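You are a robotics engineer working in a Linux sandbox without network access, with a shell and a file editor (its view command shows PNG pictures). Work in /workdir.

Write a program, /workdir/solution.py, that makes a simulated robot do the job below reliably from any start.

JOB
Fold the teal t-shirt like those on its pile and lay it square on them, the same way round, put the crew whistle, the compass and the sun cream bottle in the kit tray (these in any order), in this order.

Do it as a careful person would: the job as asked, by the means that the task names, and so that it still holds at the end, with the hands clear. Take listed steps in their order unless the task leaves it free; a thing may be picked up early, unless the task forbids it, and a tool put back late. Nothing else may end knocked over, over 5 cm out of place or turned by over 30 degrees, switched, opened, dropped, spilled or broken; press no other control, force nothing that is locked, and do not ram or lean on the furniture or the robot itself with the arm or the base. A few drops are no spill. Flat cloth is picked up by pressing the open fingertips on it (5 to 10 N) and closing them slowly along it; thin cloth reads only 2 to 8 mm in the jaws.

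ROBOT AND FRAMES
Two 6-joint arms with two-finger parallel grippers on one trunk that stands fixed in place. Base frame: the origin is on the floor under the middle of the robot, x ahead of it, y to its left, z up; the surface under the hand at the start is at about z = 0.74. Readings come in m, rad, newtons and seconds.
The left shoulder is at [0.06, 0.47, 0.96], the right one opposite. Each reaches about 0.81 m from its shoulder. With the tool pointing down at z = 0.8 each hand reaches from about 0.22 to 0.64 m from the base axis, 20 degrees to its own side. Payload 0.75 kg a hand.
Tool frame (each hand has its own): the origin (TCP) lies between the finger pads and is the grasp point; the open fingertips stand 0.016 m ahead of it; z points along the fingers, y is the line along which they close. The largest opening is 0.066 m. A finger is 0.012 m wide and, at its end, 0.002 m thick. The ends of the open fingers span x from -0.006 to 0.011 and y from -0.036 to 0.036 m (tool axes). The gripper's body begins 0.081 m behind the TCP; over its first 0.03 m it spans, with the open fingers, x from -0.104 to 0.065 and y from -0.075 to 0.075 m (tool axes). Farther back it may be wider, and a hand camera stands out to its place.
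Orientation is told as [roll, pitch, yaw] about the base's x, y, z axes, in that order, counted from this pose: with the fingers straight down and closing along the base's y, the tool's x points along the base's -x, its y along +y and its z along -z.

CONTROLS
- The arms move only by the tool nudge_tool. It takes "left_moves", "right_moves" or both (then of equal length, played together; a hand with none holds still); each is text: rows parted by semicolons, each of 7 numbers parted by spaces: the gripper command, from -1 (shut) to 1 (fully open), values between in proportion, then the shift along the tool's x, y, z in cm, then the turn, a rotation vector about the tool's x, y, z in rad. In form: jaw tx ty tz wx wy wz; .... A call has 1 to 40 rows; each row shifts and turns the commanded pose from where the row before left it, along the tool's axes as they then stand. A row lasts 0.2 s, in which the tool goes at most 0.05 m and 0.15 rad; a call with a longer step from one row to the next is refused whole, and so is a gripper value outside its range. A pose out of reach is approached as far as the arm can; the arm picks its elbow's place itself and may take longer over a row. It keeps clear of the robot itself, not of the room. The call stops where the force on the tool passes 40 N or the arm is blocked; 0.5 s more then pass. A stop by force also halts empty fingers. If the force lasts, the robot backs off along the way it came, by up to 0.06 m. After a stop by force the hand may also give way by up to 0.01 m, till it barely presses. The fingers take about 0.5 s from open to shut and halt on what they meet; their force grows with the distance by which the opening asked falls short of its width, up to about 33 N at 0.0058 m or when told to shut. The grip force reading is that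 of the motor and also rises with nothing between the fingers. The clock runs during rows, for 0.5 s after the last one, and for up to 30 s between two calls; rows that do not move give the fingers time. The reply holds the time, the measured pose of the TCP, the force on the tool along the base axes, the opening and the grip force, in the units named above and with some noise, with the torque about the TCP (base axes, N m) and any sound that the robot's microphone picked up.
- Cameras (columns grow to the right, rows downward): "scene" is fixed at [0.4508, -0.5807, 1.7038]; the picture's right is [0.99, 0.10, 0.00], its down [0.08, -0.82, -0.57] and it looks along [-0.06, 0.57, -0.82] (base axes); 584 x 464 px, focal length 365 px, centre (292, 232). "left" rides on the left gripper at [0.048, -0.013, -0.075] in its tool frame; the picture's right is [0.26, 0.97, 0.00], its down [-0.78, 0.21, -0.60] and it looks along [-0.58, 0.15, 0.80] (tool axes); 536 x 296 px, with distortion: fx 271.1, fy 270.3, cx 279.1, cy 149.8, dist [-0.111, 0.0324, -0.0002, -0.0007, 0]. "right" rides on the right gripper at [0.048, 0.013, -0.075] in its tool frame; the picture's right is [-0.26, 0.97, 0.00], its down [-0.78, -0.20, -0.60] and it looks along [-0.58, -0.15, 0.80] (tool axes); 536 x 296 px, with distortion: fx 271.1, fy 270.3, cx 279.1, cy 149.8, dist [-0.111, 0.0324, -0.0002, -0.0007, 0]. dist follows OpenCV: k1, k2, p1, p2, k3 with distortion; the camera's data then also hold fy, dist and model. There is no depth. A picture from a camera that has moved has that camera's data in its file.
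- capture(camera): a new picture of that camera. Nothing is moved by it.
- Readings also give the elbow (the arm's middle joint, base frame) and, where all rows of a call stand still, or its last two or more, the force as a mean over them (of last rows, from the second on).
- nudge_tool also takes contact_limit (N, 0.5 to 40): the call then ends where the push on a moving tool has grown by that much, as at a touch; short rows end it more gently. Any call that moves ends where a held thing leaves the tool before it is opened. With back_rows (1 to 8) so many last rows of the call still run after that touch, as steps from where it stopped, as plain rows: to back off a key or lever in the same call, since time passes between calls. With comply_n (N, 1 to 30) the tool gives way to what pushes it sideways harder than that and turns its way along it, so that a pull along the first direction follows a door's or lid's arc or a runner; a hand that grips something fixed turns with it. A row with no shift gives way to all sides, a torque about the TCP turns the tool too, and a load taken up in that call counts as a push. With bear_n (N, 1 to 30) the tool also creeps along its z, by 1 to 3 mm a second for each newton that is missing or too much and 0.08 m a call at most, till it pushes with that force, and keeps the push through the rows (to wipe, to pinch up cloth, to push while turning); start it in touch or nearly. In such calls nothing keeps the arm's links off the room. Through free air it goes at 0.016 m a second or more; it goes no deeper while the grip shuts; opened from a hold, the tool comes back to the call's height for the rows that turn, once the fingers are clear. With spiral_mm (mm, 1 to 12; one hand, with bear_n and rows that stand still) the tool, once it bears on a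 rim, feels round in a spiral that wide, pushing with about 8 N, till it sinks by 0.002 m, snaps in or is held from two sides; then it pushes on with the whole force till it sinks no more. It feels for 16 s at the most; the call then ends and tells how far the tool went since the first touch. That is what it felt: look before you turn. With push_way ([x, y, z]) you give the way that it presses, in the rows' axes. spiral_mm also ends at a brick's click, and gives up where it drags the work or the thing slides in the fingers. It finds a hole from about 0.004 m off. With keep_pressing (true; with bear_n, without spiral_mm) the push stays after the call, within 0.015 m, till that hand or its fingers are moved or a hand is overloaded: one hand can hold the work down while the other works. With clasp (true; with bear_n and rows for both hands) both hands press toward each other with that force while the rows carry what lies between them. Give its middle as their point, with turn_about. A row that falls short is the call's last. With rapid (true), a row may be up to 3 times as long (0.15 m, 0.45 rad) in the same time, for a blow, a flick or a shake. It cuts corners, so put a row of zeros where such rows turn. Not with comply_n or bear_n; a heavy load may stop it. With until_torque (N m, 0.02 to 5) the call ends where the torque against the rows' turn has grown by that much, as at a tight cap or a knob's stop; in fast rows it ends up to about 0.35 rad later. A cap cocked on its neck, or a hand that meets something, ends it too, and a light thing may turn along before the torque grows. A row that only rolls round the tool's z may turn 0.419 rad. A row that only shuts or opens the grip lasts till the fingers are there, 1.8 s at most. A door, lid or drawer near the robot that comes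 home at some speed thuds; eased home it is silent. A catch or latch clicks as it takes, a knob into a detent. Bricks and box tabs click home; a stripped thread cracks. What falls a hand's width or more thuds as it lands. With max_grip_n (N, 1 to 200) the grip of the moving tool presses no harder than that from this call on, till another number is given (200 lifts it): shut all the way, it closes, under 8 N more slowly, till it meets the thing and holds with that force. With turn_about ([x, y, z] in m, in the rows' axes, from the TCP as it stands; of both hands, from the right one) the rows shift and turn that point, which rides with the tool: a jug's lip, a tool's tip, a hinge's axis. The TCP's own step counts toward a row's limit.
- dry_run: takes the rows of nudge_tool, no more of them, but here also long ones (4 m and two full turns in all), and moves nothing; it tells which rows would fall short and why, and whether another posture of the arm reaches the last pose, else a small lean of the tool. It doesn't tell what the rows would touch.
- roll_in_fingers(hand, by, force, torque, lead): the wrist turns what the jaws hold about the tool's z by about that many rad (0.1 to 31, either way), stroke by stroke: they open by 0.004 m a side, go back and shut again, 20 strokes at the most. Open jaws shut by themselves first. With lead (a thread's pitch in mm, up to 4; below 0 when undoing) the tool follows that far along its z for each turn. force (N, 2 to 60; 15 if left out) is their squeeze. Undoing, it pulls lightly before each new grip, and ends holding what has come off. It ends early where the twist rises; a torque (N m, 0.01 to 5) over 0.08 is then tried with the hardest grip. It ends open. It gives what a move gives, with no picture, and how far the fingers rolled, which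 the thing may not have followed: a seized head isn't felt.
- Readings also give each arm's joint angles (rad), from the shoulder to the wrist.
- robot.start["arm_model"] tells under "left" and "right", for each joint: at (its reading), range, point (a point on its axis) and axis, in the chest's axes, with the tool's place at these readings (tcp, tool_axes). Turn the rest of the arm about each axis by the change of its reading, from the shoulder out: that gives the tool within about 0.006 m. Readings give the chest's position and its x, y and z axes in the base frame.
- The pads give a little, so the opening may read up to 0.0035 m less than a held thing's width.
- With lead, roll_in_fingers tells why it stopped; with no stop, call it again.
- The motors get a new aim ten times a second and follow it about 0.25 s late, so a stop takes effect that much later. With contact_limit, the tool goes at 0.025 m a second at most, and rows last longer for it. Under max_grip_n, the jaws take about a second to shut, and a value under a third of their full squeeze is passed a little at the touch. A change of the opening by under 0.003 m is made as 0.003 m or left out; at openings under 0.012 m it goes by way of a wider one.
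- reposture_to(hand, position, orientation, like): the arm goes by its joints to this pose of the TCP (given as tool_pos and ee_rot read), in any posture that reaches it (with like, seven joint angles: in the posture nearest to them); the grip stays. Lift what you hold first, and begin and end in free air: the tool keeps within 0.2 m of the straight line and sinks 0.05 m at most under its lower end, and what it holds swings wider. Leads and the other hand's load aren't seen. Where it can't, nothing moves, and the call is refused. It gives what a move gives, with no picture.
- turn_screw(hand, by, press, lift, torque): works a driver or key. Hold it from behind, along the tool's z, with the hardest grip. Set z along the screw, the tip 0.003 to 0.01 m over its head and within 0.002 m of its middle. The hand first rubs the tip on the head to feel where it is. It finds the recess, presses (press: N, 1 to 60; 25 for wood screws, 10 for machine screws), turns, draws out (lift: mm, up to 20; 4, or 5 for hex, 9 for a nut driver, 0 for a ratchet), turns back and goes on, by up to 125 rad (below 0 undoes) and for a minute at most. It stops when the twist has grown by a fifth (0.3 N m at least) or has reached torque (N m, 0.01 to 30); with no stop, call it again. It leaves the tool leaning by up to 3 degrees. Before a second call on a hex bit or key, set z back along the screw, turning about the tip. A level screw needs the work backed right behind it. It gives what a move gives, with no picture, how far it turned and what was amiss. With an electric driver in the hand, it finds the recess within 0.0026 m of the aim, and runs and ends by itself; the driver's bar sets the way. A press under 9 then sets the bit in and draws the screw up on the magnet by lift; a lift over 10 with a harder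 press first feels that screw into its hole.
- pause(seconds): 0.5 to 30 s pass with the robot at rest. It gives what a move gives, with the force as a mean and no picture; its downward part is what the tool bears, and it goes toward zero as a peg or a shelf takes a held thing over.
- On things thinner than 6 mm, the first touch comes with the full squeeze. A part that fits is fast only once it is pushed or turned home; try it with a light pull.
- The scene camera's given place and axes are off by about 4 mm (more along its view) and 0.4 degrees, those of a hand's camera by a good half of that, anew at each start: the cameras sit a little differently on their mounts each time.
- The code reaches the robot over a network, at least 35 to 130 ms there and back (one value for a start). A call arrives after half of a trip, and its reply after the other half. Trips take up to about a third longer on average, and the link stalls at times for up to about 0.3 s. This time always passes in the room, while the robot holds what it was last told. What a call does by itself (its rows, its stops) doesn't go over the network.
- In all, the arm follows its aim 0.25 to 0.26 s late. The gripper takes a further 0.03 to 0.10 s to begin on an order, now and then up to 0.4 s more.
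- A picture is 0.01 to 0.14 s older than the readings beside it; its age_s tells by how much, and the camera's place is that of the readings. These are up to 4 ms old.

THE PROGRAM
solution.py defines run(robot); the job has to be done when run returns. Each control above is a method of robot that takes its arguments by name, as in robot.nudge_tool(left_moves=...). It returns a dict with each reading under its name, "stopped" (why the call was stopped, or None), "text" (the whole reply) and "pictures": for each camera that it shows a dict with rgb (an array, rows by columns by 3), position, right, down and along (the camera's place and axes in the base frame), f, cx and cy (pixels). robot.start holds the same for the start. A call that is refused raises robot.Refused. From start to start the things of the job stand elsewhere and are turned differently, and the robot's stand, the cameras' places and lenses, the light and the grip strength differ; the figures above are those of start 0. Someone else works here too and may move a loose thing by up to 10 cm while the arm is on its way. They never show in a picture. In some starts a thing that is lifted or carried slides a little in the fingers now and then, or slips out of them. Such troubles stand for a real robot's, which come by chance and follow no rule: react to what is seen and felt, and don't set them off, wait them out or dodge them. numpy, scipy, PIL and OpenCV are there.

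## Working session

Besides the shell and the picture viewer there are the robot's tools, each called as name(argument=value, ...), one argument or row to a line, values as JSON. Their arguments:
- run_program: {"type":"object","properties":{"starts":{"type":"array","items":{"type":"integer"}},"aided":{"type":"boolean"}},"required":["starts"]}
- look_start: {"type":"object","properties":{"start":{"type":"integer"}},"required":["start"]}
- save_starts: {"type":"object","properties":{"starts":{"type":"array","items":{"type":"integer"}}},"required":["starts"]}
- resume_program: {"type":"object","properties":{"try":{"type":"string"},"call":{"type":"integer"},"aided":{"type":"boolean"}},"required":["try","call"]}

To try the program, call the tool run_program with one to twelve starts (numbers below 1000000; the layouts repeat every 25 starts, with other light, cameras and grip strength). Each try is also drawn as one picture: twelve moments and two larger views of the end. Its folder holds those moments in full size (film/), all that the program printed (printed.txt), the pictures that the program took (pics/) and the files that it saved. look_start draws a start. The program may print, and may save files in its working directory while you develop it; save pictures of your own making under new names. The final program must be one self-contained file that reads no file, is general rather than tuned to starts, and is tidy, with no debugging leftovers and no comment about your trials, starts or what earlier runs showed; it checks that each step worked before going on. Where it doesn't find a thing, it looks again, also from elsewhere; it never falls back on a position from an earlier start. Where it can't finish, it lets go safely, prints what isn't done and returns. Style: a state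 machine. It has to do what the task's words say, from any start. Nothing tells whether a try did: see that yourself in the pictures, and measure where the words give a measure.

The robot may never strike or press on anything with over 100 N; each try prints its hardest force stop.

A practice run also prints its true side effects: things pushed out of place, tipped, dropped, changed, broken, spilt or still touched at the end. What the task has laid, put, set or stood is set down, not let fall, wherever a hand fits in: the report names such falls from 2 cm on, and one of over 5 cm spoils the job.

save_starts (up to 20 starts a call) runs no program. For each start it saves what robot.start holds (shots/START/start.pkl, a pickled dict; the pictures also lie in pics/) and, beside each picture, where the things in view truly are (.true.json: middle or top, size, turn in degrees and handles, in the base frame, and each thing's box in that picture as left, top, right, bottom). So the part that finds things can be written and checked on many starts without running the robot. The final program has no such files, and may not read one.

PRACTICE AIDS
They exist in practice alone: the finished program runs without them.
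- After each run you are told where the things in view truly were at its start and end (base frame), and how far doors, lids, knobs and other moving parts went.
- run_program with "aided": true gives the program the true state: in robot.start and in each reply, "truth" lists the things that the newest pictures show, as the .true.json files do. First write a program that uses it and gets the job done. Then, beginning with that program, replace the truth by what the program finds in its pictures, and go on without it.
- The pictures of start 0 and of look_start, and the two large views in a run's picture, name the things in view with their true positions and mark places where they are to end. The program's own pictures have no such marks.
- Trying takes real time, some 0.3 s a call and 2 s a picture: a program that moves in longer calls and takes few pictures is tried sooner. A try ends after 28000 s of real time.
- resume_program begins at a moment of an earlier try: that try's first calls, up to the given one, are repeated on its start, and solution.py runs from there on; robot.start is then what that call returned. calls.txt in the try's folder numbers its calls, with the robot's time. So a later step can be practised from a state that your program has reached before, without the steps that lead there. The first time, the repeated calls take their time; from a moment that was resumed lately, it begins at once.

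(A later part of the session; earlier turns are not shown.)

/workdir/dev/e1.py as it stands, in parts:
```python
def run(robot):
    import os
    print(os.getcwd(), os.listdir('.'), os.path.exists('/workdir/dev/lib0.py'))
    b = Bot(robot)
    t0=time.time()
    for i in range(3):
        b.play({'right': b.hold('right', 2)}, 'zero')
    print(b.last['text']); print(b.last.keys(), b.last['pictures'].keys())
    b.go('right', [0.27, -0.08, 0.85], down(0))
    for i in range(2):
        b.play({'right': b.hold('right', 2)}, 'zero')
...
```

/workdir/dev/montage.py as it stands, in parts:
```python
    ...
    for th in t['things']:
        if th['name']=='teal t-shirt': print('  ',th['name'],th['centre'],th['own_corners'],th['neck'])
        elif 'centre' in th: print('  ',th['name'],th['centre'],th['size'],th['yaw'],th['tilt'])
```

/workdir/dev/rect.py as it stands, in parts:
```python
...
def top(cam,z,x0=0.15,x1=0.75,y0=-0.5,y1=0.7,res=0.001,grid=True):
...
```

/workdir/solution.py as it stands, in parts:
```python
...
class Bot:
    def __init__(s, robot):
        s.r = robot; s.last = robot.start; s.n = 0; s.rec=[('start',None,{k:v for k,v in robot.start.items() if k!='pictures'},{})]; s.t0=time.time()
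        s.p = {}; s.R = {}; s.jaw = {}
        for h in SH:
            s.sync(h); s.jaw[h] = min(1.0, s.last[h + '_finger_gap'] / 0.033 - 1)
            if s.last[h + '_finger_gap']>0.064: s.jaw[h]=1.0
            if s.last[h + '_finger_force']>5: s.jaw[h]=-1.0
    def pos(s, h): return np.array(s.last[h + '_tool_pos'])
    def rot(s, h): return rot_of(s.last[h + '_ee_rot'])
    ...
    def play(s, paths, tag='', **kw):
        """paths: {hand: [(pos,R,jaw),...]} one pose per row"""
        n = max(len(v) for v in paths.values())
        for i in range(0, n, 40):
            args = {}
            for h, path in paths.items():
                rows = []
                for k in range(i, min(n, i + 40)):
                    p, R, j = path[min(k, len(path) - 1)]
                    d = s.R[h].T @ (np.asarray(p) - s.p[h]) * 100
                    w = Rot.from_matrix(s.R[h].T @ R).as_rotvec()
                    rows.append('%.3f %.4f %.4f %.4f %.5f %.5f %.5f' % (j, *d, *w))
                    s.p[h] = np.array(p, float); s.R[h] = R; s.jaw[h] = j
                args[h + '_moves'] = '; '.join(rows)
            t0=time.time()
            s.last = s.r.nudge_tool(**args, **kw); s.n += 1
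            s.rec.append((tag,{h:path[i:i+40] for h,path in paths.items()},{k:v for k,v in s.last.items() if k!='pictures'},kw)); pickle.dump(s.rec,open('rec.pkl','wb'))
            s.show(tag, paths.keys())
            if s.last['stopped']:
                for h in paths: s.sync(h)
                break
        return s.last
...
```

```bash
cd /workdir; cat > dev/lib1.py <<'EOF'
import math, time, pickle, os
import numpy as np, cv2
from scipy.spatial.transform import Rotation as Rot
from PIL import Image
np.set_printoptions(precision=4, suppress=True, linewidth=200)
LOG=open('log.txt','w')
def log(*a): print(*a,file=LOG,flush=True)
import re
START=int(re.findall(r'start(\d+)',os.getcwd())[-1]) if 'start' in os.getcwd() else 0
R0 = np.diag([-1.0, 1.0, -1.0]); TABLE=0.741; TIP=0.016
SH = {'left': np.array([0.06, 0.47, 0.96]), 'right': np.array([0.06, -0.47, 0.96])}
SG = {'left':1,'right':-1}; HAND={1:'left',-1:'right'}
def rot_of(rpy): return Rot.from_euler('xyz', rpy).as_matrix() @ R0
def lean_rot(yaw, lean):
    return Rot.from_rotvec([lean[1], -lean[0], 0.0]).as_matrix() @ Rot.from_euler('z', yaw).as_matrix() @ R0
def slack(h, tip, R):
    w = tip - (0.2+TIP) * R[:, 2] - SH[h]
    d = np.linalg.norm(w)
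    a = math.acos(np.clip((0.3059**2 + d*d - 0.09) / (2*0.3059*max(d,0.01)), -1, 1))
    return min(0.596-d, 0.1*(math.asin(w[2]/d) + a - 0.18))
def solve(h, k):
    """k = x y z yaw leanx leany gap -> tcp, R, jaw"""
    tip=np.array(k[:3]); u=(tip-SH[h])[:2]; u/=np.linalg.norm(u); lean=np.array(k[4:6]); best=None
    for t in np.arange(0,1.05,0.005):
        R=lean_rot(k[3],lean+u*t); sl=slack(h,tip,R)
        if best is None or sl>best[0]: best=(sl,R)
        if sl>=0 or np.linalg.norm(lean+u*t)>1.0: break
    R=best[1]
    return tip-TIP*R[:,2], R, float(np.clip(k[6]/0.033-1,-1,1))
def K(x,y,z,yaw=0.0,lean=(0,0),gap=0.0): return np.array([x,y,z,yaw,lean[0],lean[1],gap],float)
class Bot:
    def __init__(s, robot):
        s.r = robot; s.last = robot.start; s.t0=time.time(); s.truth=robot.start.get('truth'); s.n=0
        s.p = {}; s.R = {}; s.k = {}
        for h in SH:
            s.sync(h); R=s.R[h]; z=R[:,2]; t=math.acos(min(1,-z[2])); lean=z[:2]/max(1e-9,np.linalg.norm(z[:2]))*t
            Q=Rot.from_rotvec([lean[1],-lean[0],0]).as_matrix().T@R@R0.T
            s.k[h]=K(*(s.p[h]+TIP*z),math.atan2(Q[1,0],Q[0,0]),lean,0 if s.last[h+'_finger_force']>3 else s.last[h+'_finger_gap'])
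    def pos(s, h): return np.array(s.last[h + '_tool_pos'])
    def rot(s, h): return rot_of(s.last[h + '_ee_rot'])
    def tip(s,h): return s.pos(h)+TIP*s.rot(h)[:,2]
    def sync(s, h): s.p[h] = s.pos(h); s.R[h] = s.rot(h)
    def show(s, tag, hands):
        for h in hands:
            e = Rot.from_matrix(s.rot(h) @ s.R[h].T).as_rotvec()
            log(f"{tag:8s} c{s.n} t={s.last['time']:.1f}/{time.time()-s.t0:.0f} {h[0]} tip={np.round(s.tip(h),3)} err={np.round((s.pos(h)-s.p[h])*1000)} rerr={np.round(np.degrees(e))} tilt={math.degrees(math.acos(min(1,-s.rot(h)[2,2]))):.0f} F={s.last[h+'_force']} gap={s.last[h+'_finger_gap']} ff={s.last[h+'_finger_force']}", s.last['stopped'] or '', [l for l in s.last['text'].split('\n') if 'short' in l or 'sound' in l or 'heard' in l] or '')
    def move(s, keys, tag='', step=0.03, **kw):
        """keys {hand:[K,...]} same count; one or more rows per key"""
        n=max(len(v) for v in keys.values()); rows={h:[] for h in keys}
        for i in range(n):
            tgt={h:v[min(i,len(v)-1)] for h,v in keys.items()}
            m=1
            while True:
                seg={h:[solve(h,s.k[h]+(tgt[h]-s.k[h])*j/m) for j in range(1,m+1)] for h in keys}
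                worst=0
                for h in keys:
                    p,R=s.p[h],s.R[h]
                    for q,Q,_ in seg[h]:
                        worst=max(worst,np.linalg.norm(q-p)/step,Rot.from_matrix(R.T@Q).magnitude()/0.145); p,R=q,Q
                if worst<=1 or m>60: break
                m=max(m+1,int(m*min(worst,40)*0.9))
                if m>1:
                    # spread any bookkeeping offset over the rows
                    pass
                if all(np.linalg.norm(solve(h,s.k[h])[0]-s.p[h])<1e-6 for h in keys): continue
                for h in keys:
                    q,Q,j=solve(h,s.k[h]); d=np.linalg.norm(q-s.p[h]); w=Rot.from_matrix(s.R[h].T@Q).magnitude()
                need=max(max(np.linalg.norm(solve(h,s.k[h])[0]-s.p[h])/step,Rot.from_matrix(s.R[h].T@solve(h,s.k[h])[1]).magnitude()/0.145) for h in keys)
                if need>0.3:
                    c=math.ceil(need)
                    for h in keys:
                        q,Q,j=solve(h,s.k[h]); p,R=s.p[h],s.R[h]; w=Rot.from_matrix(R.T@Q).as_rotvec()
                        for a in range(1,c+1): s._row(rows[h],h,p+(q-p)*a/c,R@Rot.from_rotvec(w*a/c).as_matrix(),j)
                    m=1
            for h in keys:
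                for q,Q,j in seg[h]: s._row(rows[h],h,q,Q,j)
                s.k[h]=tgt[h].copy()
        N=len(next(iter(rows.values())))
        for i in range(0,N,40):
            s.last=s.r.nudge_tool(**{h+'_moves':'; '.join(v[i:i+40]) for h,v in rows.items()},**kw); s.n+=1
            if s.last['stopped']: break
        s.show(tag,keys)
        if s.last['stopped']:
            for h in keys: s.sync(h); s.k[h][:3]=s.tip(h)
    def _row(s,rows,h,q,Q,j):
        d=s.R[h].T@(q-s.p[h])*100; w=Rot.from_matrix(s.R[h].T@Q).as_rotvec()
        rows.append('%.3f %.4f %.4f %.4f %.5f %.5f %.5f'%(j,*d,*w)); s.p[h]=q; s.R[h]=Q
    def at(s,h,**kw):
        k=s.k[h].copy()
        for n,v in kw.items():
            if n=='lean': k[4:6]=v
            elif n[0]=='d': k['xyz'.index(n[1])]+=v
            else: k[{'x':0,'y':1,'z':2,'yaw':3,'gap':6}[n]]=v
        return k
    def snap(s, cam, name):
        out = s.r.capture(camera=cam); s.n+=1
        pickle.dump(out['pictures'][cam],open(name+'.pkl','wb'))
        Image.fromarray(out['pictures'][cam]['rgb']).save(name + '.png')
        if cam=='scene' and out.get('truth'):
            s.truth=out['truth']; t=s.thing('teal t-shirt')
            if t: log('   ',name,'c%d'%s.n,t['own_corners'],t['neck'],t['top_z'])
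        return out
    def thing(s,name,high=False):
        c=[t for t in s.truth if t['name']==name and 'centre' in t]
        return max(c,key=lambda t:t['centre'][2]) if c else None
    def pinch(s, spec, gap=0.036, press=0.007, top=0.0, rows=6, name=None):
        """spec {hand:(inner finger xy, outward direction, yaw, lean)}"""
        def key(h,w,z):
            m,e,yaw,lean=spec[h]
            k=K(m[0],m[1],TABLE,yaw,lean,w); R=solve(h,k)[1]; a=R[:,1]*np.sign(R[:2,1]@e)
            k[:2]+=a[:2]*w/2; k[2]=z+abs(a[2])*(w/2+0.002)+0.006*abs(R[2,0])
            return k
        hov={h:key(h,gap,TABLE+0.07+top) for h in spec}
        hi={h:hov[h].copy() for h in spec}
        for h in spec: hi[h][2]=max(0.87,hov[h][2]+0.02); hi[h][0]=max(hi[h][0],0.26)
        s.move({h:[hi[h],hov[h],key(h,gap,TABLE+0.025+top)] for h in spec},'hover',step=0.045)
        for h in spec: s.sync(h)
        s.move({h:[key(h,gap,TABLE+0.008+top),key(h,gap,TABLE-press),key(h,gap,TABLE-press)] for h in spec},'press')
        if name:
            for h in spec: s.snap(h,name+'_0'+h[0])
        s.move({h:[key(h,w,TABLE-press) for w in np.linspace(gap,0,rows+1)[1:]]+[key(h,0,TABLE-press)] for h in spec},'close')
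        if name:
            for h in spec: s.snap(h,name+'_1'+h[0])
EOF
cat > dev/e4.py <<'EOF'
VF=0.092
def arc(b,h,a,c,hgt,z1,n=6,**kw):
    """half ellipse from xy a to xy c"""
    out=[]
    for t in np.linspace(0,math.pi,n+1)[1:]:
        f=(1-math.cos(t))/2; f=0.5*f+0.5*t/math.pi
        xy=np.asarray(a)+(np.asarray(c)-a)*f
        out.append(b.at(h,x=xy[0],y=xy[1],z=TABLE+hgt*math.sin(t)+z1*f+(0.012 if t<2 else 0),**kw))
    return out
def let_go(b,dirs,sweep=0.03,up=0.10,gap=0.02):
    ks={}
    for h,d in dirs.items():
        d=np.asarray(d,float)
        ks[h]=[b.at(h,gap=gap,dz=0.002),b.at(h,gap=gap,dz=0.003),b.at(h,gap=gap,dx=d[0]*sweep,dy=d[1]*sweep,dz=0.012),b.at(h,gap=gap,dx=d[0]*sweep*0.7,dy=d[1]*sweep*0.7,dz=up)]
    b.move(ks,'letgo',step=0.03)
def park(b,hands):
    b.move({h:[b.at(h,z=0.92),K(0.30,0.5*SG[h],0.98,0,(0,0),0.036)] for h in hands},'park',step=0.048)
def shirt(b):
    t=b.thing('teal t-shirt'); c=np.array(t['own_corners'])[:,:2]
    return {'hem':{-1:c[0],1:c[1]},'tip':{1:c[2],-1:c[3]},'neck':np.array(t['neck'][:2])}
def sleeve_spec(S,s): return (S['tip'][s]+[-0.030,-s*0.040],np.array([0,s]),0.0,(0,0))
def hem_spec(S,s): return (S['hem'][s]+[0.027,-s*0.024],np.array([0,s]),0.0,(0,0))
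def run(robot):
    b=Bot(robot); V=VARIANTS[START]; log(V)
    S=shirt(b); xh=S['hem'][1][0]; yc=S['neck'][1]; pile=b.thing('folded teal t-shirt')
    gap=V.get('gap',0.036); press=V.get('press',0.007)
    park(b,['left','right'])
    def fold(items,tag):
        ks={}
        for h,(u,v,s) in items.items():
            r=v-VF
            ks[h]=arc(b,h,b.k[h][:2],[xh+u,yc+s*(VF-r+0.004)],0.8*r,0.016)
        b.move(ks,tag)
        let_go(b,{h:(0,-it[2]) for h,it in items.items()})
    SL=(0.317,0.2125); HM=(0.027,0.1425)
    def sleeves():
        S=shirt(b)
        b.pinch({HAND[s]:sleeve_spec(S,s) for s in (1,-1)},gap,press,name='sl')
        fold({'right':(*SL,-1)},'sleeveR'); park(b,['right']); b.snap('scene','s1')
        fold({'left':(*SL,1)},'sleeveL'); park(b,['left']); b.snap('scene','s2')
    def hems():
        S=shirt(b)
        b.pinch({HAND[s]:hem_spec(S,s) for s in (1,-1)},gap,press,name='hm')
        fold({'right':(*HM,-1)},'hemR'); park(b,['right']); b.snap('scene','s3')
        fold({'left':(*HM,1)},'hemL'); park(b,['left']); b.snap('scene','s4')
    if V['side']=='Q': sleeves(); hems()
    if V['side']=='H': hems(); sleeves()
    if V['side']=='P':
        b.pinch({'right':sleeve_spec(S,-1),'left':hem_spec(S,-1)},gap,press,name='p')
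        fold({'right':(*SL,-1),'left':(*HM,-1)},'sideR'); park(b,['left','right']); b.snap('scene','s1')
        S=shirt(b); b.pinch({'left':sleeve_spec(S,1)},gap,press,name='sl')
        fold({'left':(*SL,1)},'sleeveL'); park(b,['left']); b.snap('scene','s2')
        S=shirt(b); b.pinch({'left':hem_spec(S,1)},gap,press,name='hm')
        fold({'left':(*HM,1)},'hemL'); park(b,['left']); b.snap('scene','s4')
    # half fold
    S=shirt(b); x0=(S['hem'][1][0]+S['hem'][-1][0])/2; ug=0.032
    b.pinch({HAND[s]:((x0+ug,yc+s*0.062),np.array([-1,0]),s*math.pi/2,(-0.1,-s*0.27)) for s in (1,-1)},0.04,press,name='hf')
    b.move({h:[b.at(h,z=0.80,dx=0.01),b.at(h,z=0.94,x=0.29,lean=(0,-SG[h]*0.27))] for h in SH},'lift')
    b.snap('scene','s5'); S=shirt(b)
    xe=S['neck'][0]-0.01-ug; r=(0.425-2*ug)/2; xf=xe-r
    ks={}
    for h in SH:
        ks[h]=[b.at(h,x=xf+r*(0.5*math.sin(t)+0.5*t/(math.pi/2)),y=S['neck'][1]+SG[h]*0.062,z=TABLE+0.022+0.85*r*math.cos(t)) for t in np.linspace(0,math.pi/2,5)]
    b.move(ks,'half'); let_go(b,{h:(1,0) for h in SH}); park(b,['left','right']); b.snap('scene','s6')
    # transfer
    S=shirt(b); xe=S['neck'][0]-0.435+0.2125; h='right'; dg=V.get('deep',0.035)
    b.pinch({h:((xe+dg,S['neck'][1]),np.array([-1,0]),-math.pi/2,(V.get('scoop',0.3),0))},0.06,press,top=0.01,rows=8,name='tr')
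    b.move({h:[b.at(h,z=0.80,dx=0.01),b.at(h,z=1.0,x=xe+0.07,dy=-0.03,lean=(0,0))]},'lift')
    b.snap('scene','s7'); b.snap('left','s7l')
    a=math.radians(pile['yaw']+90); u=np.array([math.cos(a),math.sin(a)]); c=np.array(pile['centre'][:2])
    far=c+u*0.125; L=0.229-dg; end=c+u*(0.1145-L)
    b.move({h:[b.at(h,z=1.03,y=-0.1,x=0.42,yaw=0.0),b.at(h,x=far[0],y=far[1],z=1.03,yaw=math.pi/2+a)]},'carry')
    b.snap('scene','s8')
    ks=[b.at(h,z=0.782+L+0.015)]
    for f in np.linspace(0,1,6)[1:]:
        xy=far+(end-far)*f; ks.append(b.at(h,x=xy[0],y=xy[1],z=0.80+L*(1-f)+0.02*math.sin(math.pi*f),lean=u*0.3*f))
    b.move({h:ks[:4]},'lay',step=0.025); b.snap('scene','s9'); b.move({h:ks[4:]},'lay',step=0.025); b.snap('scene','sa')
    let_go(b,{h:-u},gap=0.035,sweep=0.025); park(b,[h]); b.snap('scene','sb')
VARIANTS={14:dict(side='Q'),19:dict(side='Q',gap=0.044,scoop=0.5),17:dict(side='H'),9:dict(side='H',press=0.004,scoop=0.15),5:dict(side='P'),6:dict(side='P',press=0.01,deep=0.05)}
EOF
cat dev/lib1.py dev/e4.py > solution.py
cat > dev/fake.py <<'EOF'
"""kinematic stand-in: checks row limits and counts time"""
import pickle, sys, os, json, numpy as np, importlib.util
from scipy.spatial.transform import Rotation as Rot
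R0=np.diag([-1.,1,-1])
class Fake:
    class Refused(Exception): pass
    def __init__(s,n):
        s.start=pickle.load(open(f'/workdir/shots/{n}/start.pkl','rb')); s.start['truth']=json.load(open(f'/workdir/shots/{n}/pics/000_scene.true.json'))['things']
        s.st=dict(s.start); s.calls=0
    def nudge_tool(s,**kw):
        s.calls+=1; n=set()
        for h in ('left','right'):
            if h+'_moves' not in kw: continue
            p=np.array(s.st[h+'_tool_pos']); R=Rot.from_euler('xyz',s.st[h+'_ee_rot']).as_matrix()@R0
            rows=kw[h+'_moves'].split(';'); n.add(len(rows)); assert 1<=len(rows)<=40
            for r in rows:
                v=np.array(r.split(),float); assert abs(v[0])<=1 and np.linalg.norm(v[1:4])<=5 and np.linalg.norm(v[4:])<=0.15,(r,)
                p=p+R@v[1:4]/100; R=R@Rot.from_rotvec(v[4:]).as_matrix()
            s.st[h+'_tool_pos']=list(p); s.st[h+'_ee_rot']=list(Rot.from_matrix(R@R0.T).as_euler('xyz')); s.st[h+'_finger_gap']=max(0.004,(v[0]+1)*0.033)
        assert len(n)==1
        s.st['time']+=0.2*n.pop()+0.6; s.st['pictures']={}
        return dict(s.st)
    def capture(s,camera):
        s.calls+=1
        return dict(s.st,pictures={camera:s.start['pictures'][camera]})
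if __name__=='__main__':
    n=int(sys.argv[1]); d=f'/tmp/fake_start{n}'; os.makedirs(d,exist_ok=True); os.chdir(d)
    sp=importlib.util.spec_from_file_location('sol','/workdir/solution.py'); m=importlib.util.module_from_spec(sp); sp.loader.exec_module(m)
    f=Fake(n); m.run(f); print('time',f.st['time'],'calls',f.calls)
EOF
time python3 dev/fake.py 14; python3 dev/fake.py 5; cut -c1-110 /tmp/fake_start14/log.txt | grep -v '^   ' | awk '{print $1,$2,$3,$4,$5,$6,$7,$8,$(NF-3),$(NF-2),$(NF-1),$NF}' | head -0; grep -o '^[a-zA-Z]* *c[0-9]* t=[0-9./]* . tip=[^]]*]\|tilt=[0-9]*' /tmp/fake_start14/log.txt | paste - - | awk 'NR%2==0' | head -40
```

```text
time 98.0 calls 61
time 95.6 calls 60
park     c1 t=3.4/0 r tip=[ 0.3  -0.5   0.98]	tilt=0
hover    c2 t=6.6/0 r tip=[ 0.546 -0.181  0.766]	tilt=0
press    c3 t=7.8/0 r tip=[ 0.546 -0.181  0.734]	tilt=0
close    c6 t=9.8/0 r tip=[ 0.546 -0.163  0.734]	tilt=0
letgo    c10 t=15.6/1 r tip=[0.547 0.096 0.857]	tilt=45
sleeveL  c13 t=24.4/1 l tip=[0.547 0.025 0.757]	tilt=17
park     c15 t=30.6/1 l tip=[0.3  0.5  0.98]	tilt=0
hover    c17 t=33.8/1 r tip=[ 0.256 -0.111  0.766]	tilt=0
press    c18 t=35.0/1 r tip=[ 0.256 -0.111  0.734]	tilt=0
close    c21 t=37.0/1 r tip=[ 0.256 -0.093  0.734]	tilt=0
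letgo    c25 t=41.0/1 r tip=[0.257 0.026 0.857]	tilt=0
hemL     c28 t=46.4/1 l tip=[0.257 0.096 0.757]	tilt=0
park     c30 t=51.2/1 l tip=[0.3  0.5  0.98]	tilt=0
hover    c32 t=54.8/2 r tip=[ 0.242 -0.012  0.77 ]	tilt=16
press    c33 t=56.0/2 r tip=[ 0.242 -0.012  0.738]	tilt=16
close    c36 t=58.0/2 r tip=[ 0.261 -0.012  0.736]	tilt=16
lift     c39 t=60.2/2 r tip=[ 0.29  -0.012  0.94 ]	tilt=15
half     c41 t=64.2/2 r tip=[ 0.622 -0.012  0.763]	tilt=43
letgo    c42 t=66.4/2 r tip=[ 0.643 -0.012  0.863]	tilt=46
park     c43 t=72.0/2 r tip=[ 0.3  -0.5   0.98]	tilt=0
press    c46 t=78.6/3 r tip=[0.449 0.051 0.748]	tilt=21
lift     c50 t=83.6/3 r tip=[0.512 0.02  1.   ]	tilt=32
lay      c55 t=91.4/3 r tip=[ 0.365 -0.288  0.897]	tilt=10
letgo    c59 t=95.0/3 r tip=[ 0.266 -0.283  0.9  ]	tilt=17
real	0m4.011s
user	0m3.986s
sys	0m0.116s
awk: cmd. line:1: (FILENAME=- FNR=1) fatal: attempt to access field -1
```

run_program(
  starts=[14,19,17,9,5,6],
  aided=true,
)

```text
start 14: the program ran to its end; ended at 94 s after 61 calls; force stops 3, the hardest at 41 N; side effects: none; picture: runs/006_start14/film.png
truly, at the start (base frame, m): teal t-shirt middle [0.461, 0.05, 0.742], its own corners (two of the hem, then the upper outer ends) [[0.229, -0.117, 0.742], [0.23, 0.216, 0.742], [0.576, 0.302, 0.743], [0.576, -0.203, 0.743]], the middle of its top edge [0.664, 0.05, 0.742], 100% lying open; crew whistle middle [0.401, 0.584, 0.75], turned 111.0 degrees; kit tray top [0.399, 0.366, 0.744], turned -89.0 degrees; compass middle [0.242, 0.535, 0.749], turned 64.0 degrees; sun cream bottle middle [0.536, -0.416, 0.783], turned -91.0 degrees; kit tray middle [0.399, 0.366, 0.757], turned -89.0 degrees; folded teal t-shirt middle [0.363, -0.288, 0.771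], turned -93.0 degrees; folded teal t-shirt middle [0.361, -0.288, 0.75], turned -96.0 degrees
truly, at the end (base frame, m): teal t-shirt middle [0.46, 0.037, 0.755], its own corners (two of the hem, then the upper outer ends) [[0.554, 0.005, 0.783], [0.473, 0.038, 0.761], [0.476, 0.021, 0.764], [0.463, 0.075, 0.759]], the middle of its top edge [0.581, 0.031, 0.742], 28% lying open; crew whistle middle [0.401, 0.584, 0.75], turned 111.0 degrees; kit tray top [0.399, 0.366, 0.744], turned -89.0 degrees; compass middle [0.242, 0.535, 0.749], turned 64.0 degrees; sun cream bottle middle [0.536, -0.416, 0.783], turned -91.0 degrees; kit tray middle [0.399, 0.366, 0.757], turned -89.0 degrees; folded teal t-shirt middle [0.363, -0.288, 0.771], turned -93.0 degrees; folded teal t-shirt middle [0.361, -0.288, 0.75], turned -96.0 degrees

start 19: the program ran to its end; ended at 100 s after 61 calls; force stops 3, the hardest at 44 N; side effects: none; picture: runs/006_start19/film.png
truly, at the start (base frame, m): teal t-shirt middle [0.461, 0.05, 0.742], its own corners (two of the hem, then the upper outer ends) [[0.229, -0.117, 0.742], [0.23, 0.216, 0.742], [0.576, 0.302, 0.743], [0.576, -0.203, 0.743]], the middle of its top edge [0.664, 0.05, 0.742], 100% lying open; crew whistle middle [0.378, 0.521, 0.75], turned -171.0 degrees; kit tray top [0.339, 0.381, 0.744], turned -110.0 degrees; compass middle [0.302, 0.588, 0.749], turned -1.0 degrees; sun cream bottle middle [0.699, -0.309, 0.783], turned -34.0 degrees; kit tray middle [0.339, 0.381, 0.757], turned -110.0 degrees; folded teal t-shirt middle [0.402, -0.342, 0.771], turned -106.0 degrees; folded teal t-shirt middle [0.401, -0.339, 0.75], turned -109.0 degrees
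truly, at the end (base frame, m): teal t-shirt middle [0.446, -0.361, 0.804], its own corners (two of the hem, then the upper outer ends) [[0.462, -0.364, 0.783], [0.47, -0.38, 0.783], [0.524, -0.343, 0.771], [0.51, -0.412, 0.773]], the middle of its top edge [0.531, -0.366, 0.768], 21% lying open; crew whistle middle [0.378, 0.521, 0.75], turned -171.0 degrees; kit tray top [0.339, 0.381, 0.744], turned -110.0 degrees; compass middle [0.302, 0.588, 0.749], turned -1.0 degrees; sun cream bottle middle [0.699, -0.309, 0.783], turned -34.0 degrees; kit tray middle [0.339, 0.381, 0.757], turned -110.0 degrees; folded teal t-shirt middle [0.402, -0.342, 0.771], turned -106.0 degrees; folded teal t-shirt middle [0.401, -0.339, 0.75], turned -109.0 degrees

start 17: the program ran to its end; ended at 97 s after 61 calls; force stops 1, the hardest at 40 N; side effects: none; picture: runs/006_start17/film.png
truly, at the start (base frame, m): teal t-shirt middle [0.461, 0.05, 0.742], its own corners (two of the hem, then the upper outer ends) [[0.23, -0.117, 0.742], [0.23, 0.216, 0.742], [0.576, 0.302, 0.743], [0.576, -0.202, 0.743]], the middle of its top edge [0.664, 0.05, 0.742], 100% lying open; crew whistle middle [0.526, 0.451, 0.75], turned 164.0 degrees; kit tray top [0.316, 0.355, 0.744], turned -83.0 degrees; compass middle [0.292, 0.576, 0.749], turned -165.0 degrees; sun cream bottle middle [0.54, -0.305, 0.783], turned -29.0 degrees; kit tray middle [0.316, 0.355, 0.757], turned -83.0 degrees; folded teal t-shirt middle [0.348, -0.291, 0.771], turned -93.0 degrees; folded teal t-shirt middle [0.347, -0.29, 0.75], turned -95.0 degrees
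truly, at the end (base frame, m): teal t-shirt middle [0.483, 0.057, 0.753], its own corners (two of the hem, then the upper outer ends) [[0.586, 0.025, 0.755], [0.563, 0.06, 0.748], [0.504, 0.031, 0.761], [0.516, 0.105, 0.752]], the middle of its top edge [0.596, 0.048, 0.742], 26% lying open; crew whistle middle [0.526, 0.451, 0.75], turned 164.0 degrees; kit tray top [0.316, 0.355, 0.744], turned -83.0 degrees; compass middle [0.292, 0.576, 0.749], turned -165.0 degrees; sun cream bottle middle [0.54, -0.305, 0.783], turned -29.0 degrees; kit tray middle [0.316, 0.355, 0.757], turned -83.0 degrees; folded teal t-shirt middle [0.348, -0.291, 0.771], turned -93.0 degrees; folded teal t-shirt middle [0.347, -0.29, 0.75], turned -95.0 degrees

start 9: the program ran to its end; ended at 102 s after 61 calls; force stops 0; side effects: none; picture: runs/006_start9/film.png
truly, at the start (base frame, m): teal t-shirt middle [0.461, 0.05, 0.742], its own corners (two of the hem, then the upper outer ends) [[0.229, -0.117, 0.742], [0.23, 0.216, 0.742], [0.576, 0.302, 0.743], [0.576, -0.203, 0.743]], the middle of its top edge [0.664, 0.05, 0.742], 100% lying open; crew whistle middle [0.267, 0.516, 0.75], turned -11.0 degrees; kit tray top [0.363, 0.368, 0.744], turned -123.0 degrees; compass middle [0.333, 0.638, 0.749], turned 39.0 degrees; sun cream bottle middle [0.577, -0.355, 0.783], turned 83.0 degrees; kit tray middle [0.363, 0.368, 0.757], turned -123.0 degrees; folded teal t-shirt middle [0.352, -0.295, 0.771], turned -100.0 degrees; folded teal t-shirt middle [0.35, -0.296, 0.75], turned -103.0 degrees
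truly, at the end (base frame, m): teal t-shirt middle [0.377, -0.299, 0.806], its own corners (two of the hem, then the upper outer ends) [[0.37, -0.249, 0.786], [0.376, -0.259, 0.828], [0.387, -0.284, 0.802], [0.374, -0.306, 0.787]], the middle of its top edge [0.413, -0.254, 0.783], 20% lying open; crew whistle middle [0.267, 0.516, 0.75], turned -11.0 degrees; kit tray top [0.363, 0.368, 0.744], turned -123.0 degrees; compass middle [0.333, 0.638, 0.749], turned 39.0 degrees; sun cream bottle middle [0.577, -0.355, 0.783], turned 83.0 degrees; kit tray middle [0.363, 0.368, 0.757], turned -123.0 degrees; folded teal t-shirt middle [0.352, -0.295, 0.771], turned -100.0 degrees; folded teal t-shirt middle [0.35, -0.296, 0.75], turned -103.0 degrees

start 5: the program ran to its end; ended at 101 s after 60 calls; force stops 0; side effects: none; picture: runs/006_start5/film.png
truly, at the start (base frame, m): teal t-shirt middle [0.461, 0.05, 0.742], its own corners (two of the hem, then the upper outer ends) [[0.229, -0.117, 0.742], [0.23, 0.216, 0.742], [0.576, 0.302, 0.743], [0.576, -0.203, 0.743]], the middle of its top edge [0.664, 0.05, 0.742], 100% lying open; crew whistle middle [0.578, 0.361, 0.75], turned -48.0 degrees; kit tray top [0.316, 0.346, 0.744], turned -89.0 degrees; compass middle [0.392, 0.502, 0.749], turned 116.0 degrees; sun cream bottle middle [0.645, -0.343, 0.783], turned -10.0 degrees; kit tray middle [0.316, 0.346, 0.757], turned -89.0 degrees; folded teal t-shirt middle [0.357, -0.295, 0.771], turned -99.0 degrees; folded teal t-shirt middle [0.355, -0.297, 0.75], turned -101.0 degrees
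truly, at the end (base frame, m): teal t-shirt middle [0.463, 0.064, 0.754], its own corners (two of the hem, then the upper outer ends) [[0.508, 0.02, 0.772], [0.511, 0.196, 0.769], [0.478, 0.043, 0.766], [0.468, 0.094, 0.755]], the middle of its top edge [0.573, 0.057, 0.742], 27% lying open; crew whistle middle [0.578, 0.361, 0.75], turned -48.0 degrees; kit tray top [0.316, 0.346, 0.744], turned -89.0 degrees; compass middle [0.392, 0.502, 0.749], turned 116.0 degrees; sun cream bottle middle [0.645, -0.343, 0.783], turned -10.0 degrees; kit tray middle [0.316, 0.346, 0.757], turned -89.0 degrees; folded teal t-shirt middle [0.357, -0.295, 0.771], turned -99.0 degrees; folded teal t-shirt middle [0.355, -0.297, 0.75], turned -101.0 degrees

start 6: the program ran to its end; ended at 99 s after 60 calls; force stops 1, the hardest at 40 N; side effects: none; picture: runs/006_start6/film.png
truly, at the start (base frame, m): teal t-shirt middle [0.461, 0.05, 0.742], its own corners (two of the hem, then the upper outer ends) [[0.229, -0.117, 0.742], [0.23, 0.216, 0.742], [0.576, 0.302, 0.743], [0.576, -0.203, 0.743]], the middle of its top edge [0.664, 0.05, 0.742], 100% lying open; crew whistle middle [0.445, 0.542, 0.75], turned -91.0 degrees; kit tray top [0.394, 0.361, 0.744], turned -84.0 degrees; compass middle [0.28, 0.527, 0.749], turned -58.0 degrees; sun cream bottle middle [0.636, -0.304, 0.783], turned -4.0 degrees; kit tray middle [0.394, 0.361, 0.757], turned -84.0 degrees; folded teal t-shirt middle [0.357, -0.309, 0.771], turned -97.0 degrees; folded teal t-shirt middle [0.355, -0.312, 0.75], turned -99.0 degrees
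truly, at the end (base frame, m): teal t-shirt middle [0.387, -0.314, 0.801], its own corners (two of the hem, then the upper outer ends) [[0.49, -0.245, 0.771], [0.474, -0.395, 0.772], [0.408, -0.296, 0.806], [0.425, -0.352, 0.801]], the middle of its top edge [0.458, -0.323, 0.791], 27% lying open; crew whistle middle [0.445, 0.542, 0.75], turned -91.0 degrees; kit tray top [0.394, 0.361, 0.744], turned -84.0 degrees; compass middle [0.28, 0.527, 0.749], turned -58.0 degrees; sun cream bottle middle [0.636, -0.304, 0.783], turned -4.0 degrees; kit tray middle [0.394, 0.361, 0.757], turned -84.0 degrees; folded teal t-shirt middle [0.357, -0.309, 0.771], turned -97.0 degrees; folded teal t-shirt middle [0.355, -0.312, 0.75], turned -99.0 degrees
```

```bash
cd /workdir; cat > dev/tops.py <<'EOF'
import sys; sys.path.insert(0,'/workdir/dev')
from rect import *
import glob, os
# usage: tops.py run starts names [x0 x1 y0 y1 z res]
run=sys.argv[1]; starts=sys.argv[2].split(','); names=sys.argv[3].split(',')
x0,x1,y0,y1,z,res=[float(v) for v in sys.argv[4:10]] if len(sys.argv)>4 else (0.2,0.72,-0.2,0.3,0.746,0.002)
rows=[]
for s in starts:
    row=[]
    d=glob.glob(f'/workdir/runs/{run}_start{s}*')[0]
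    for n in names:
        f=f'{d}/{n}.pkl'
        if os.path.exists(f):
            im=top(pickle.load(open(f,'rb')),z,x0,x1,y0,y1,res,grid=False)
            im=np.clip(im.astype(float)*1.35,0,255).astype(np.uint8)
            for x in np.arange(0.2,x1,0.1): im[min(im.shape[0]-1,max(0,int(round((x1-x)/res)))),::8]=(255,0,0)
            for y in np.arange(-0.6,y1,0.1):
                c=int(round((y1-y)/res))
                if 0<=c<im.shape[1]: im[::8,c]=(255,0,0)
        else: im=np.zeros((len(np.arange(x1,x0,-res)),len(np.arange(y1,y0,-res)),3),np.uint8)
        cv2.putText(im,f'{s} {n}',(2,12),0,0.45,(0,0,255),1); row.append(im)
    rows.append(np.hstack(row))
Image.fromarray(np.vstack(rows)).save('/workdir/dev/t.png')
EOF
python3 dev/tops.py 006 14,19,17,9,5,6 s1,s2,s3,s4,s6; tail -1 runs/006_start6/log.txt | cut -c1-100; grep -v '^   \|^park' runs/006_start14/log.txt | cut -c1-260 | sed 's/  */ /g'
```

```text
    sb c60 [[0.49, -0.245, 0.771], [0.474, -0.395, 0.772], [0.408, -0.296, 0.806], [0.425, -0.352, 0
{'side': 'Q'}
hover c2 t=7.1/6 l tip=[0.548 0.282 0.774] err=[2. 2. 8.] rerr=[ 0. -0. 0.] tilt=0 F=[2.1, -1.3, 1.8] gap=0.0352 ff=0.1 
hover c2 t=7.1/6 r tip=[ 0.548 -0.177 0.774] err=[2. 3. 8.] rerr=[ 1. 0. -0.] tilt=1 F=[3.3, 0.4, 1.4] gap=0.0354 ff=0.1 
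press c3 t=8.3/15 l tip=[0.548 0.28 0.741] err=[2. 1. 7.] rerr=[-0. -1. -0.] tilt=1 F=[-6.1, 2.8, 15.3] gap=0.035 ff=0.0 
press c3 t=8.3/15 r tip=[ 0.547 -0.181 0.742] err=[1. 0. 8.] rerr=[ 0. -0. -0.] tilt=1 F=[-7.3, -5.0, 11.6] gap=0.0352 ff=0.0 
close c6 t=10.7/45 l tip=[0.552 0.265 0.742] err=[6. 3. 8.] rerr=[-0. -1. 0.] tilt=1 F=[-8.9, 7.2, 14.9] gap=0.0024 ff=26.8 
close c6 t=10.7/45 r tip=[ 0.551 -0.166 0.743] err=[ 5. -3. 9.] rerr=[ 1. -1. -0.] tilt=1 F=[-9.5, -7.4, 11.3] gap=0.0033 ff=3.8 
sleeveR c9 t=14.4/93 r tip=[0.545 0.072 0.755] err=[-2. -3. -2.] rerr=[-1. -0. 0.] tilt=42 F=[2.7, 1.5, 1.7] gap=0.002 ff=26.8 
letgo c10 t=17.1/124 r tip=[0.539 0.091 0.818] err=[ -8. -4. -39.] rerr=[-2. 2. 0.] tilt=42 F=[-1.3, -0.9, -2.7] gap=0.02 ff=0.1 
sleeveL c13 t=26.3/225 l tip=[0.546 0.03 0.751] err=[-1. 4. -6.] rerr=[ 1. 0. -0.] tilt=16 F=[-8.5, 8.4, 5.1] gap=0.0022 ff=27.1 
letgo c14 t=28.4/248 l tip=[0.54 0.006 0.815] err=[ -6. 1. -42.] rerr=[ 3. 2. -0.] tilt=20 F=[1.7, -0.7, -3.2] gap=0.0202 ff=0.0 
hover c17 t=36.3/259 l tip=[0.262 0.133 0.764] err=[-2. -1. -2.] rerr=[ 0. -1. -0.] tilt=1 F=[1.7, -1.1, 1.9] gap=0.0352 ff=0.1 
hover c17 t=36.3/259 r tip=[ 0.265 -0.033 0.765] err=[ 1. -2. -1.] rerr=[ 0. -1. 0.] tilt=1 F=[1.2, 0.8, 1.5] gap=0.035 ff=0.1 
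press c18 t=37.5/268 l tip=[0.265 0.131 0.743] err=[ 1. -3. 9.] rerr=[-1. -1. -0.] tilt=1 F=[-2.9, 4.3, 24.0] gap=0.0354 ff=0.7 
press c18 t=37.5/268 r tip=[ 0.264 -0.031 0.742] err=[0. 1. 8.] rerr=[ 1. -0. -0.] tilt=1 F=[-2.2, -5.5, 15.0] gap=0.0343 ff=0.0 
close c21 t=39.8/292 l tip=[0.272 0.128 0.743] err=[ 8. 12. 9.] rerr=[ 0. -0. 1.] tilt=0 F=[1.0, 4.5, 9.1] gap=0.0046 ff=26.8 stopped in row 7 (left hand): the force on the tool passed its limit at 41 N (the readings are from after the stop) (hand on the 
close c21 t=39.8/292 r tip=[ 0.269 -0.022 0.742] err=[ 5. -8. 8.] rerr=[ 0. 0. -0.] tilt=0 F=[0.5, -2.2, 5.8] gap=0.0044 ff=26.5 stopped in row 7 (left hand): the force on the tool passed its limit at 41 N (the readings are from after the stop) (hand on 
hemR c24 t=42.2/318 r tip=[0.257 0.003 0.767] err=[ 0. -1. 9.] rerr=[ 1. -0. -0.] tilt=1 F=[-1.7, -8.1, 5.6] gap=0.0042 ff=27.4 
letgo c25 t=43.6/332 r tip=[0.258 0.019 0.769] err=[ 1. -7. -88.] rerr=[-0. -0. -1.] tilt=0 F=[-5.1, -19.3, 4.2] gap=0.018 ff=0.1 ['right hand out of reach, approached as far as the arm can: row 4 (row 4: the arm would meet the other arm; short by 0.01 m
hemL c28 t=46.1/359 l tip=[0.264 0.147 0.758] err=[ 8. 50. 1.] rerr=[5. 3. 1.] tilt=6 F=[5.9, 15.9, -23.0] gap=0.0044 ff=27.2 ['left hand out of reach, approached as far as the arm can: row 4 (row 4: the arm would meet the other arm; short by 0.005 m and
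letgo c29 t=47.3/368 l tip=[0.266 0.147 0.759] err=[ 9. 71. -98.] rerr=[6. 2. 1.] tilt=6 F=[6.6, 19.4, -23.0] gap=0.0205 ff=0.0 ['left hand out of reach, approached as far as the arm can: row 3 (row 3: the arm would meet the other arm; short by 0.015 m a
hover c32 t=49.4/386 l tip=[0.27 0.152 0.761] err=[21. 34. -9.] rerr=[ 11. -10. -87.] tilt=7 F=[0.0, 4.9, -1.0] gap=0.0363 ff=0.0 stopped in row 2 (left hand): the force on the tool passed its limit at 40 N (the readings are from after the stop) (hand on t
hover c32 t=49.4/386 r tip=[0.264 0.021 0.78 ] err=[14. 38. 11.] rerr=[ -8. -17. 89.] tilt=1 F=[-0.1, -3.5, 0.7] gap=0.035 ff=0.1 stopped in row 2 (left hand): the force on the tool passed its limit at 40 N (the readings are from after the stop) (hand on t
press c33 t=53.0/417 l tip=[0.248 0.111 0.745] err=[ 0. -1. 7.] rerr=[-1. -0. -0.] tilt=17 F=[-2.8, 5.7, 9.7] gap=0.04 ff=0.0 
press c33 t=53.0/417 r tip=[ 0.249 -0.003 0.747] err=[1. 9. 9.] rerr=[ 1. -1. 0.] tilt=18 F=[0.5, 2.0, 10.7] gap=0.0396 ff=0.0 
close c36 t=55.4/445 l tip=[0.265 0.107 0.744] err=[-3. -5. 8.] rerr=[-1. -0. -0.] tilt=17 F=[-5.2, 4.8, 8.3] gap=0.0029 ff=3.7 
close c36 t=55.4/445 r tip=[ 0.263 -0.005 0.746] err=[-5. 6. 10.] rerr=[ 1. -1. 0.] tilt=18 F=[-5.1, -4.4, 5.3] gap=0.0044 ff=6.2 
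lift c39 t=58.1/472 l tip=[0.288 0.114 0.927] err=[ -2. 2. -13.] rerr=[ 1. 1. -0.] tilt=14 F=[0.1, 0.1, -3.8] gap=0.002 ff=27.4 
lift c39 t=58.1/472 r tip=[ 0.286 -0.014 0.924] err=[ -4. -1. -16.] rerr=[-1. 1. 0.] tilt=15 F=[0.4, 0.4, -4.1] gap=0.0044 ff=6.2 
half c41 t=61.8/506 l tip=[0.534 0.088 0.765] err=[-4. -4. 2.] rerr=[-0. 0. -0.] tilt=16 F=[-11.3, 7.2, 0.6] gap=0.002 ff=26.5 
half c41 t=61.8/506 r tip=[ 0.534 -0.029 0.769] err=[-4. 3. 6.] rerr=[ 1. 1. -0.] tilt=19 F=[-8.3, -6.8, 1.6] gap=0.0044 ff=5.9 
letgo c42 t=63.8/522 l tip=[0.555 0.092 0.838] err=[ -4. 0. -25.] rerr=[ 1. 2. -0.] tilt=16 F=[4.2, -3.1, -2.5] gap=0.02 ff=0.1 
letgo c42 t=63.8/522 r tip=[ 0.556 -0.032 0.843] err=[ -3. -0. -20.] rerr=[ 0. 1. -0.] tilt=24 F=[12.1, 8.7, -1.1] gap=0.0196 ff=0.1 
hover c45 t=72.3/534 r tip=[0.363 0.034 0.797] err=[-2. 2. 12.] rerr=[ 1. -0. -0.] tilt=18 F=[1.6, 2.3, 0.9] gap=0.0594 ff=0.1 
press c46 t=73.5/539 r tip=[0.363 0.031 0.749] err=[-2. 0. 6.] rerr=[ 0. -0. 0.] tilt=17 F=[-7.9, -13.6, 15.6] gap=0.0596 ff=0.6 
close c48 t=74.9/553 r tip=[0.362 0.033 0.746] err=[-31. 2. 11.] rerr=[-0. 0. 1.] tilt=17 F=[1.4, 6.2, 5.5] gap=0.0378 ff=0.0 stopped in row 3 (right hand): the force on the tool passed its limit at 40 N (the readings are from after the stop); the comm
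lift c50 t=77.8/566 r tip=[0.427 0.003 0.98 ] err=[ -1. 1. -20.] rerr=[-2. 2. 0.] tilt=13 F=[0.3, -1.3, -2.4] gap=0.0 ff=21.2 
carry c53 t=83.5/573 r tip=[ 0.489 -0.293 1.02 ] err=[ 1. 2. -10.] rerr=[ 0. 1. -0.] tilt=1 F=[9.7, 3.7, 3.6] gap=0.0 ff=21.3 
lay c55 t=86.4/577 r tip=[ 0.365 -0.29 0.895] err=[-0. -2. -2.] rerr=[0. 1. 0.] tilt=9 F=[5.0, 2.7, -0.4] gap=0.0 ff=21.5 
lay c57 t=88.4/580 r tip=[ 0.288 -0.281 0.808] err=[4. 3. 8.] rerr=[ 1. -1. -0.] tilt=18 F=[0.7, 0.9, 3.0] gap=0.0 ff=21.3 
letgo c59 t=90.5/582 r tip=[ 0.262 -0.287 0.895] err=[-4. -4. -5.] rerr=[-0. 0. 0.] tilt=17 F=[-0.6, 0.2, -4.0] gap=0.035 ff=0.0 
```

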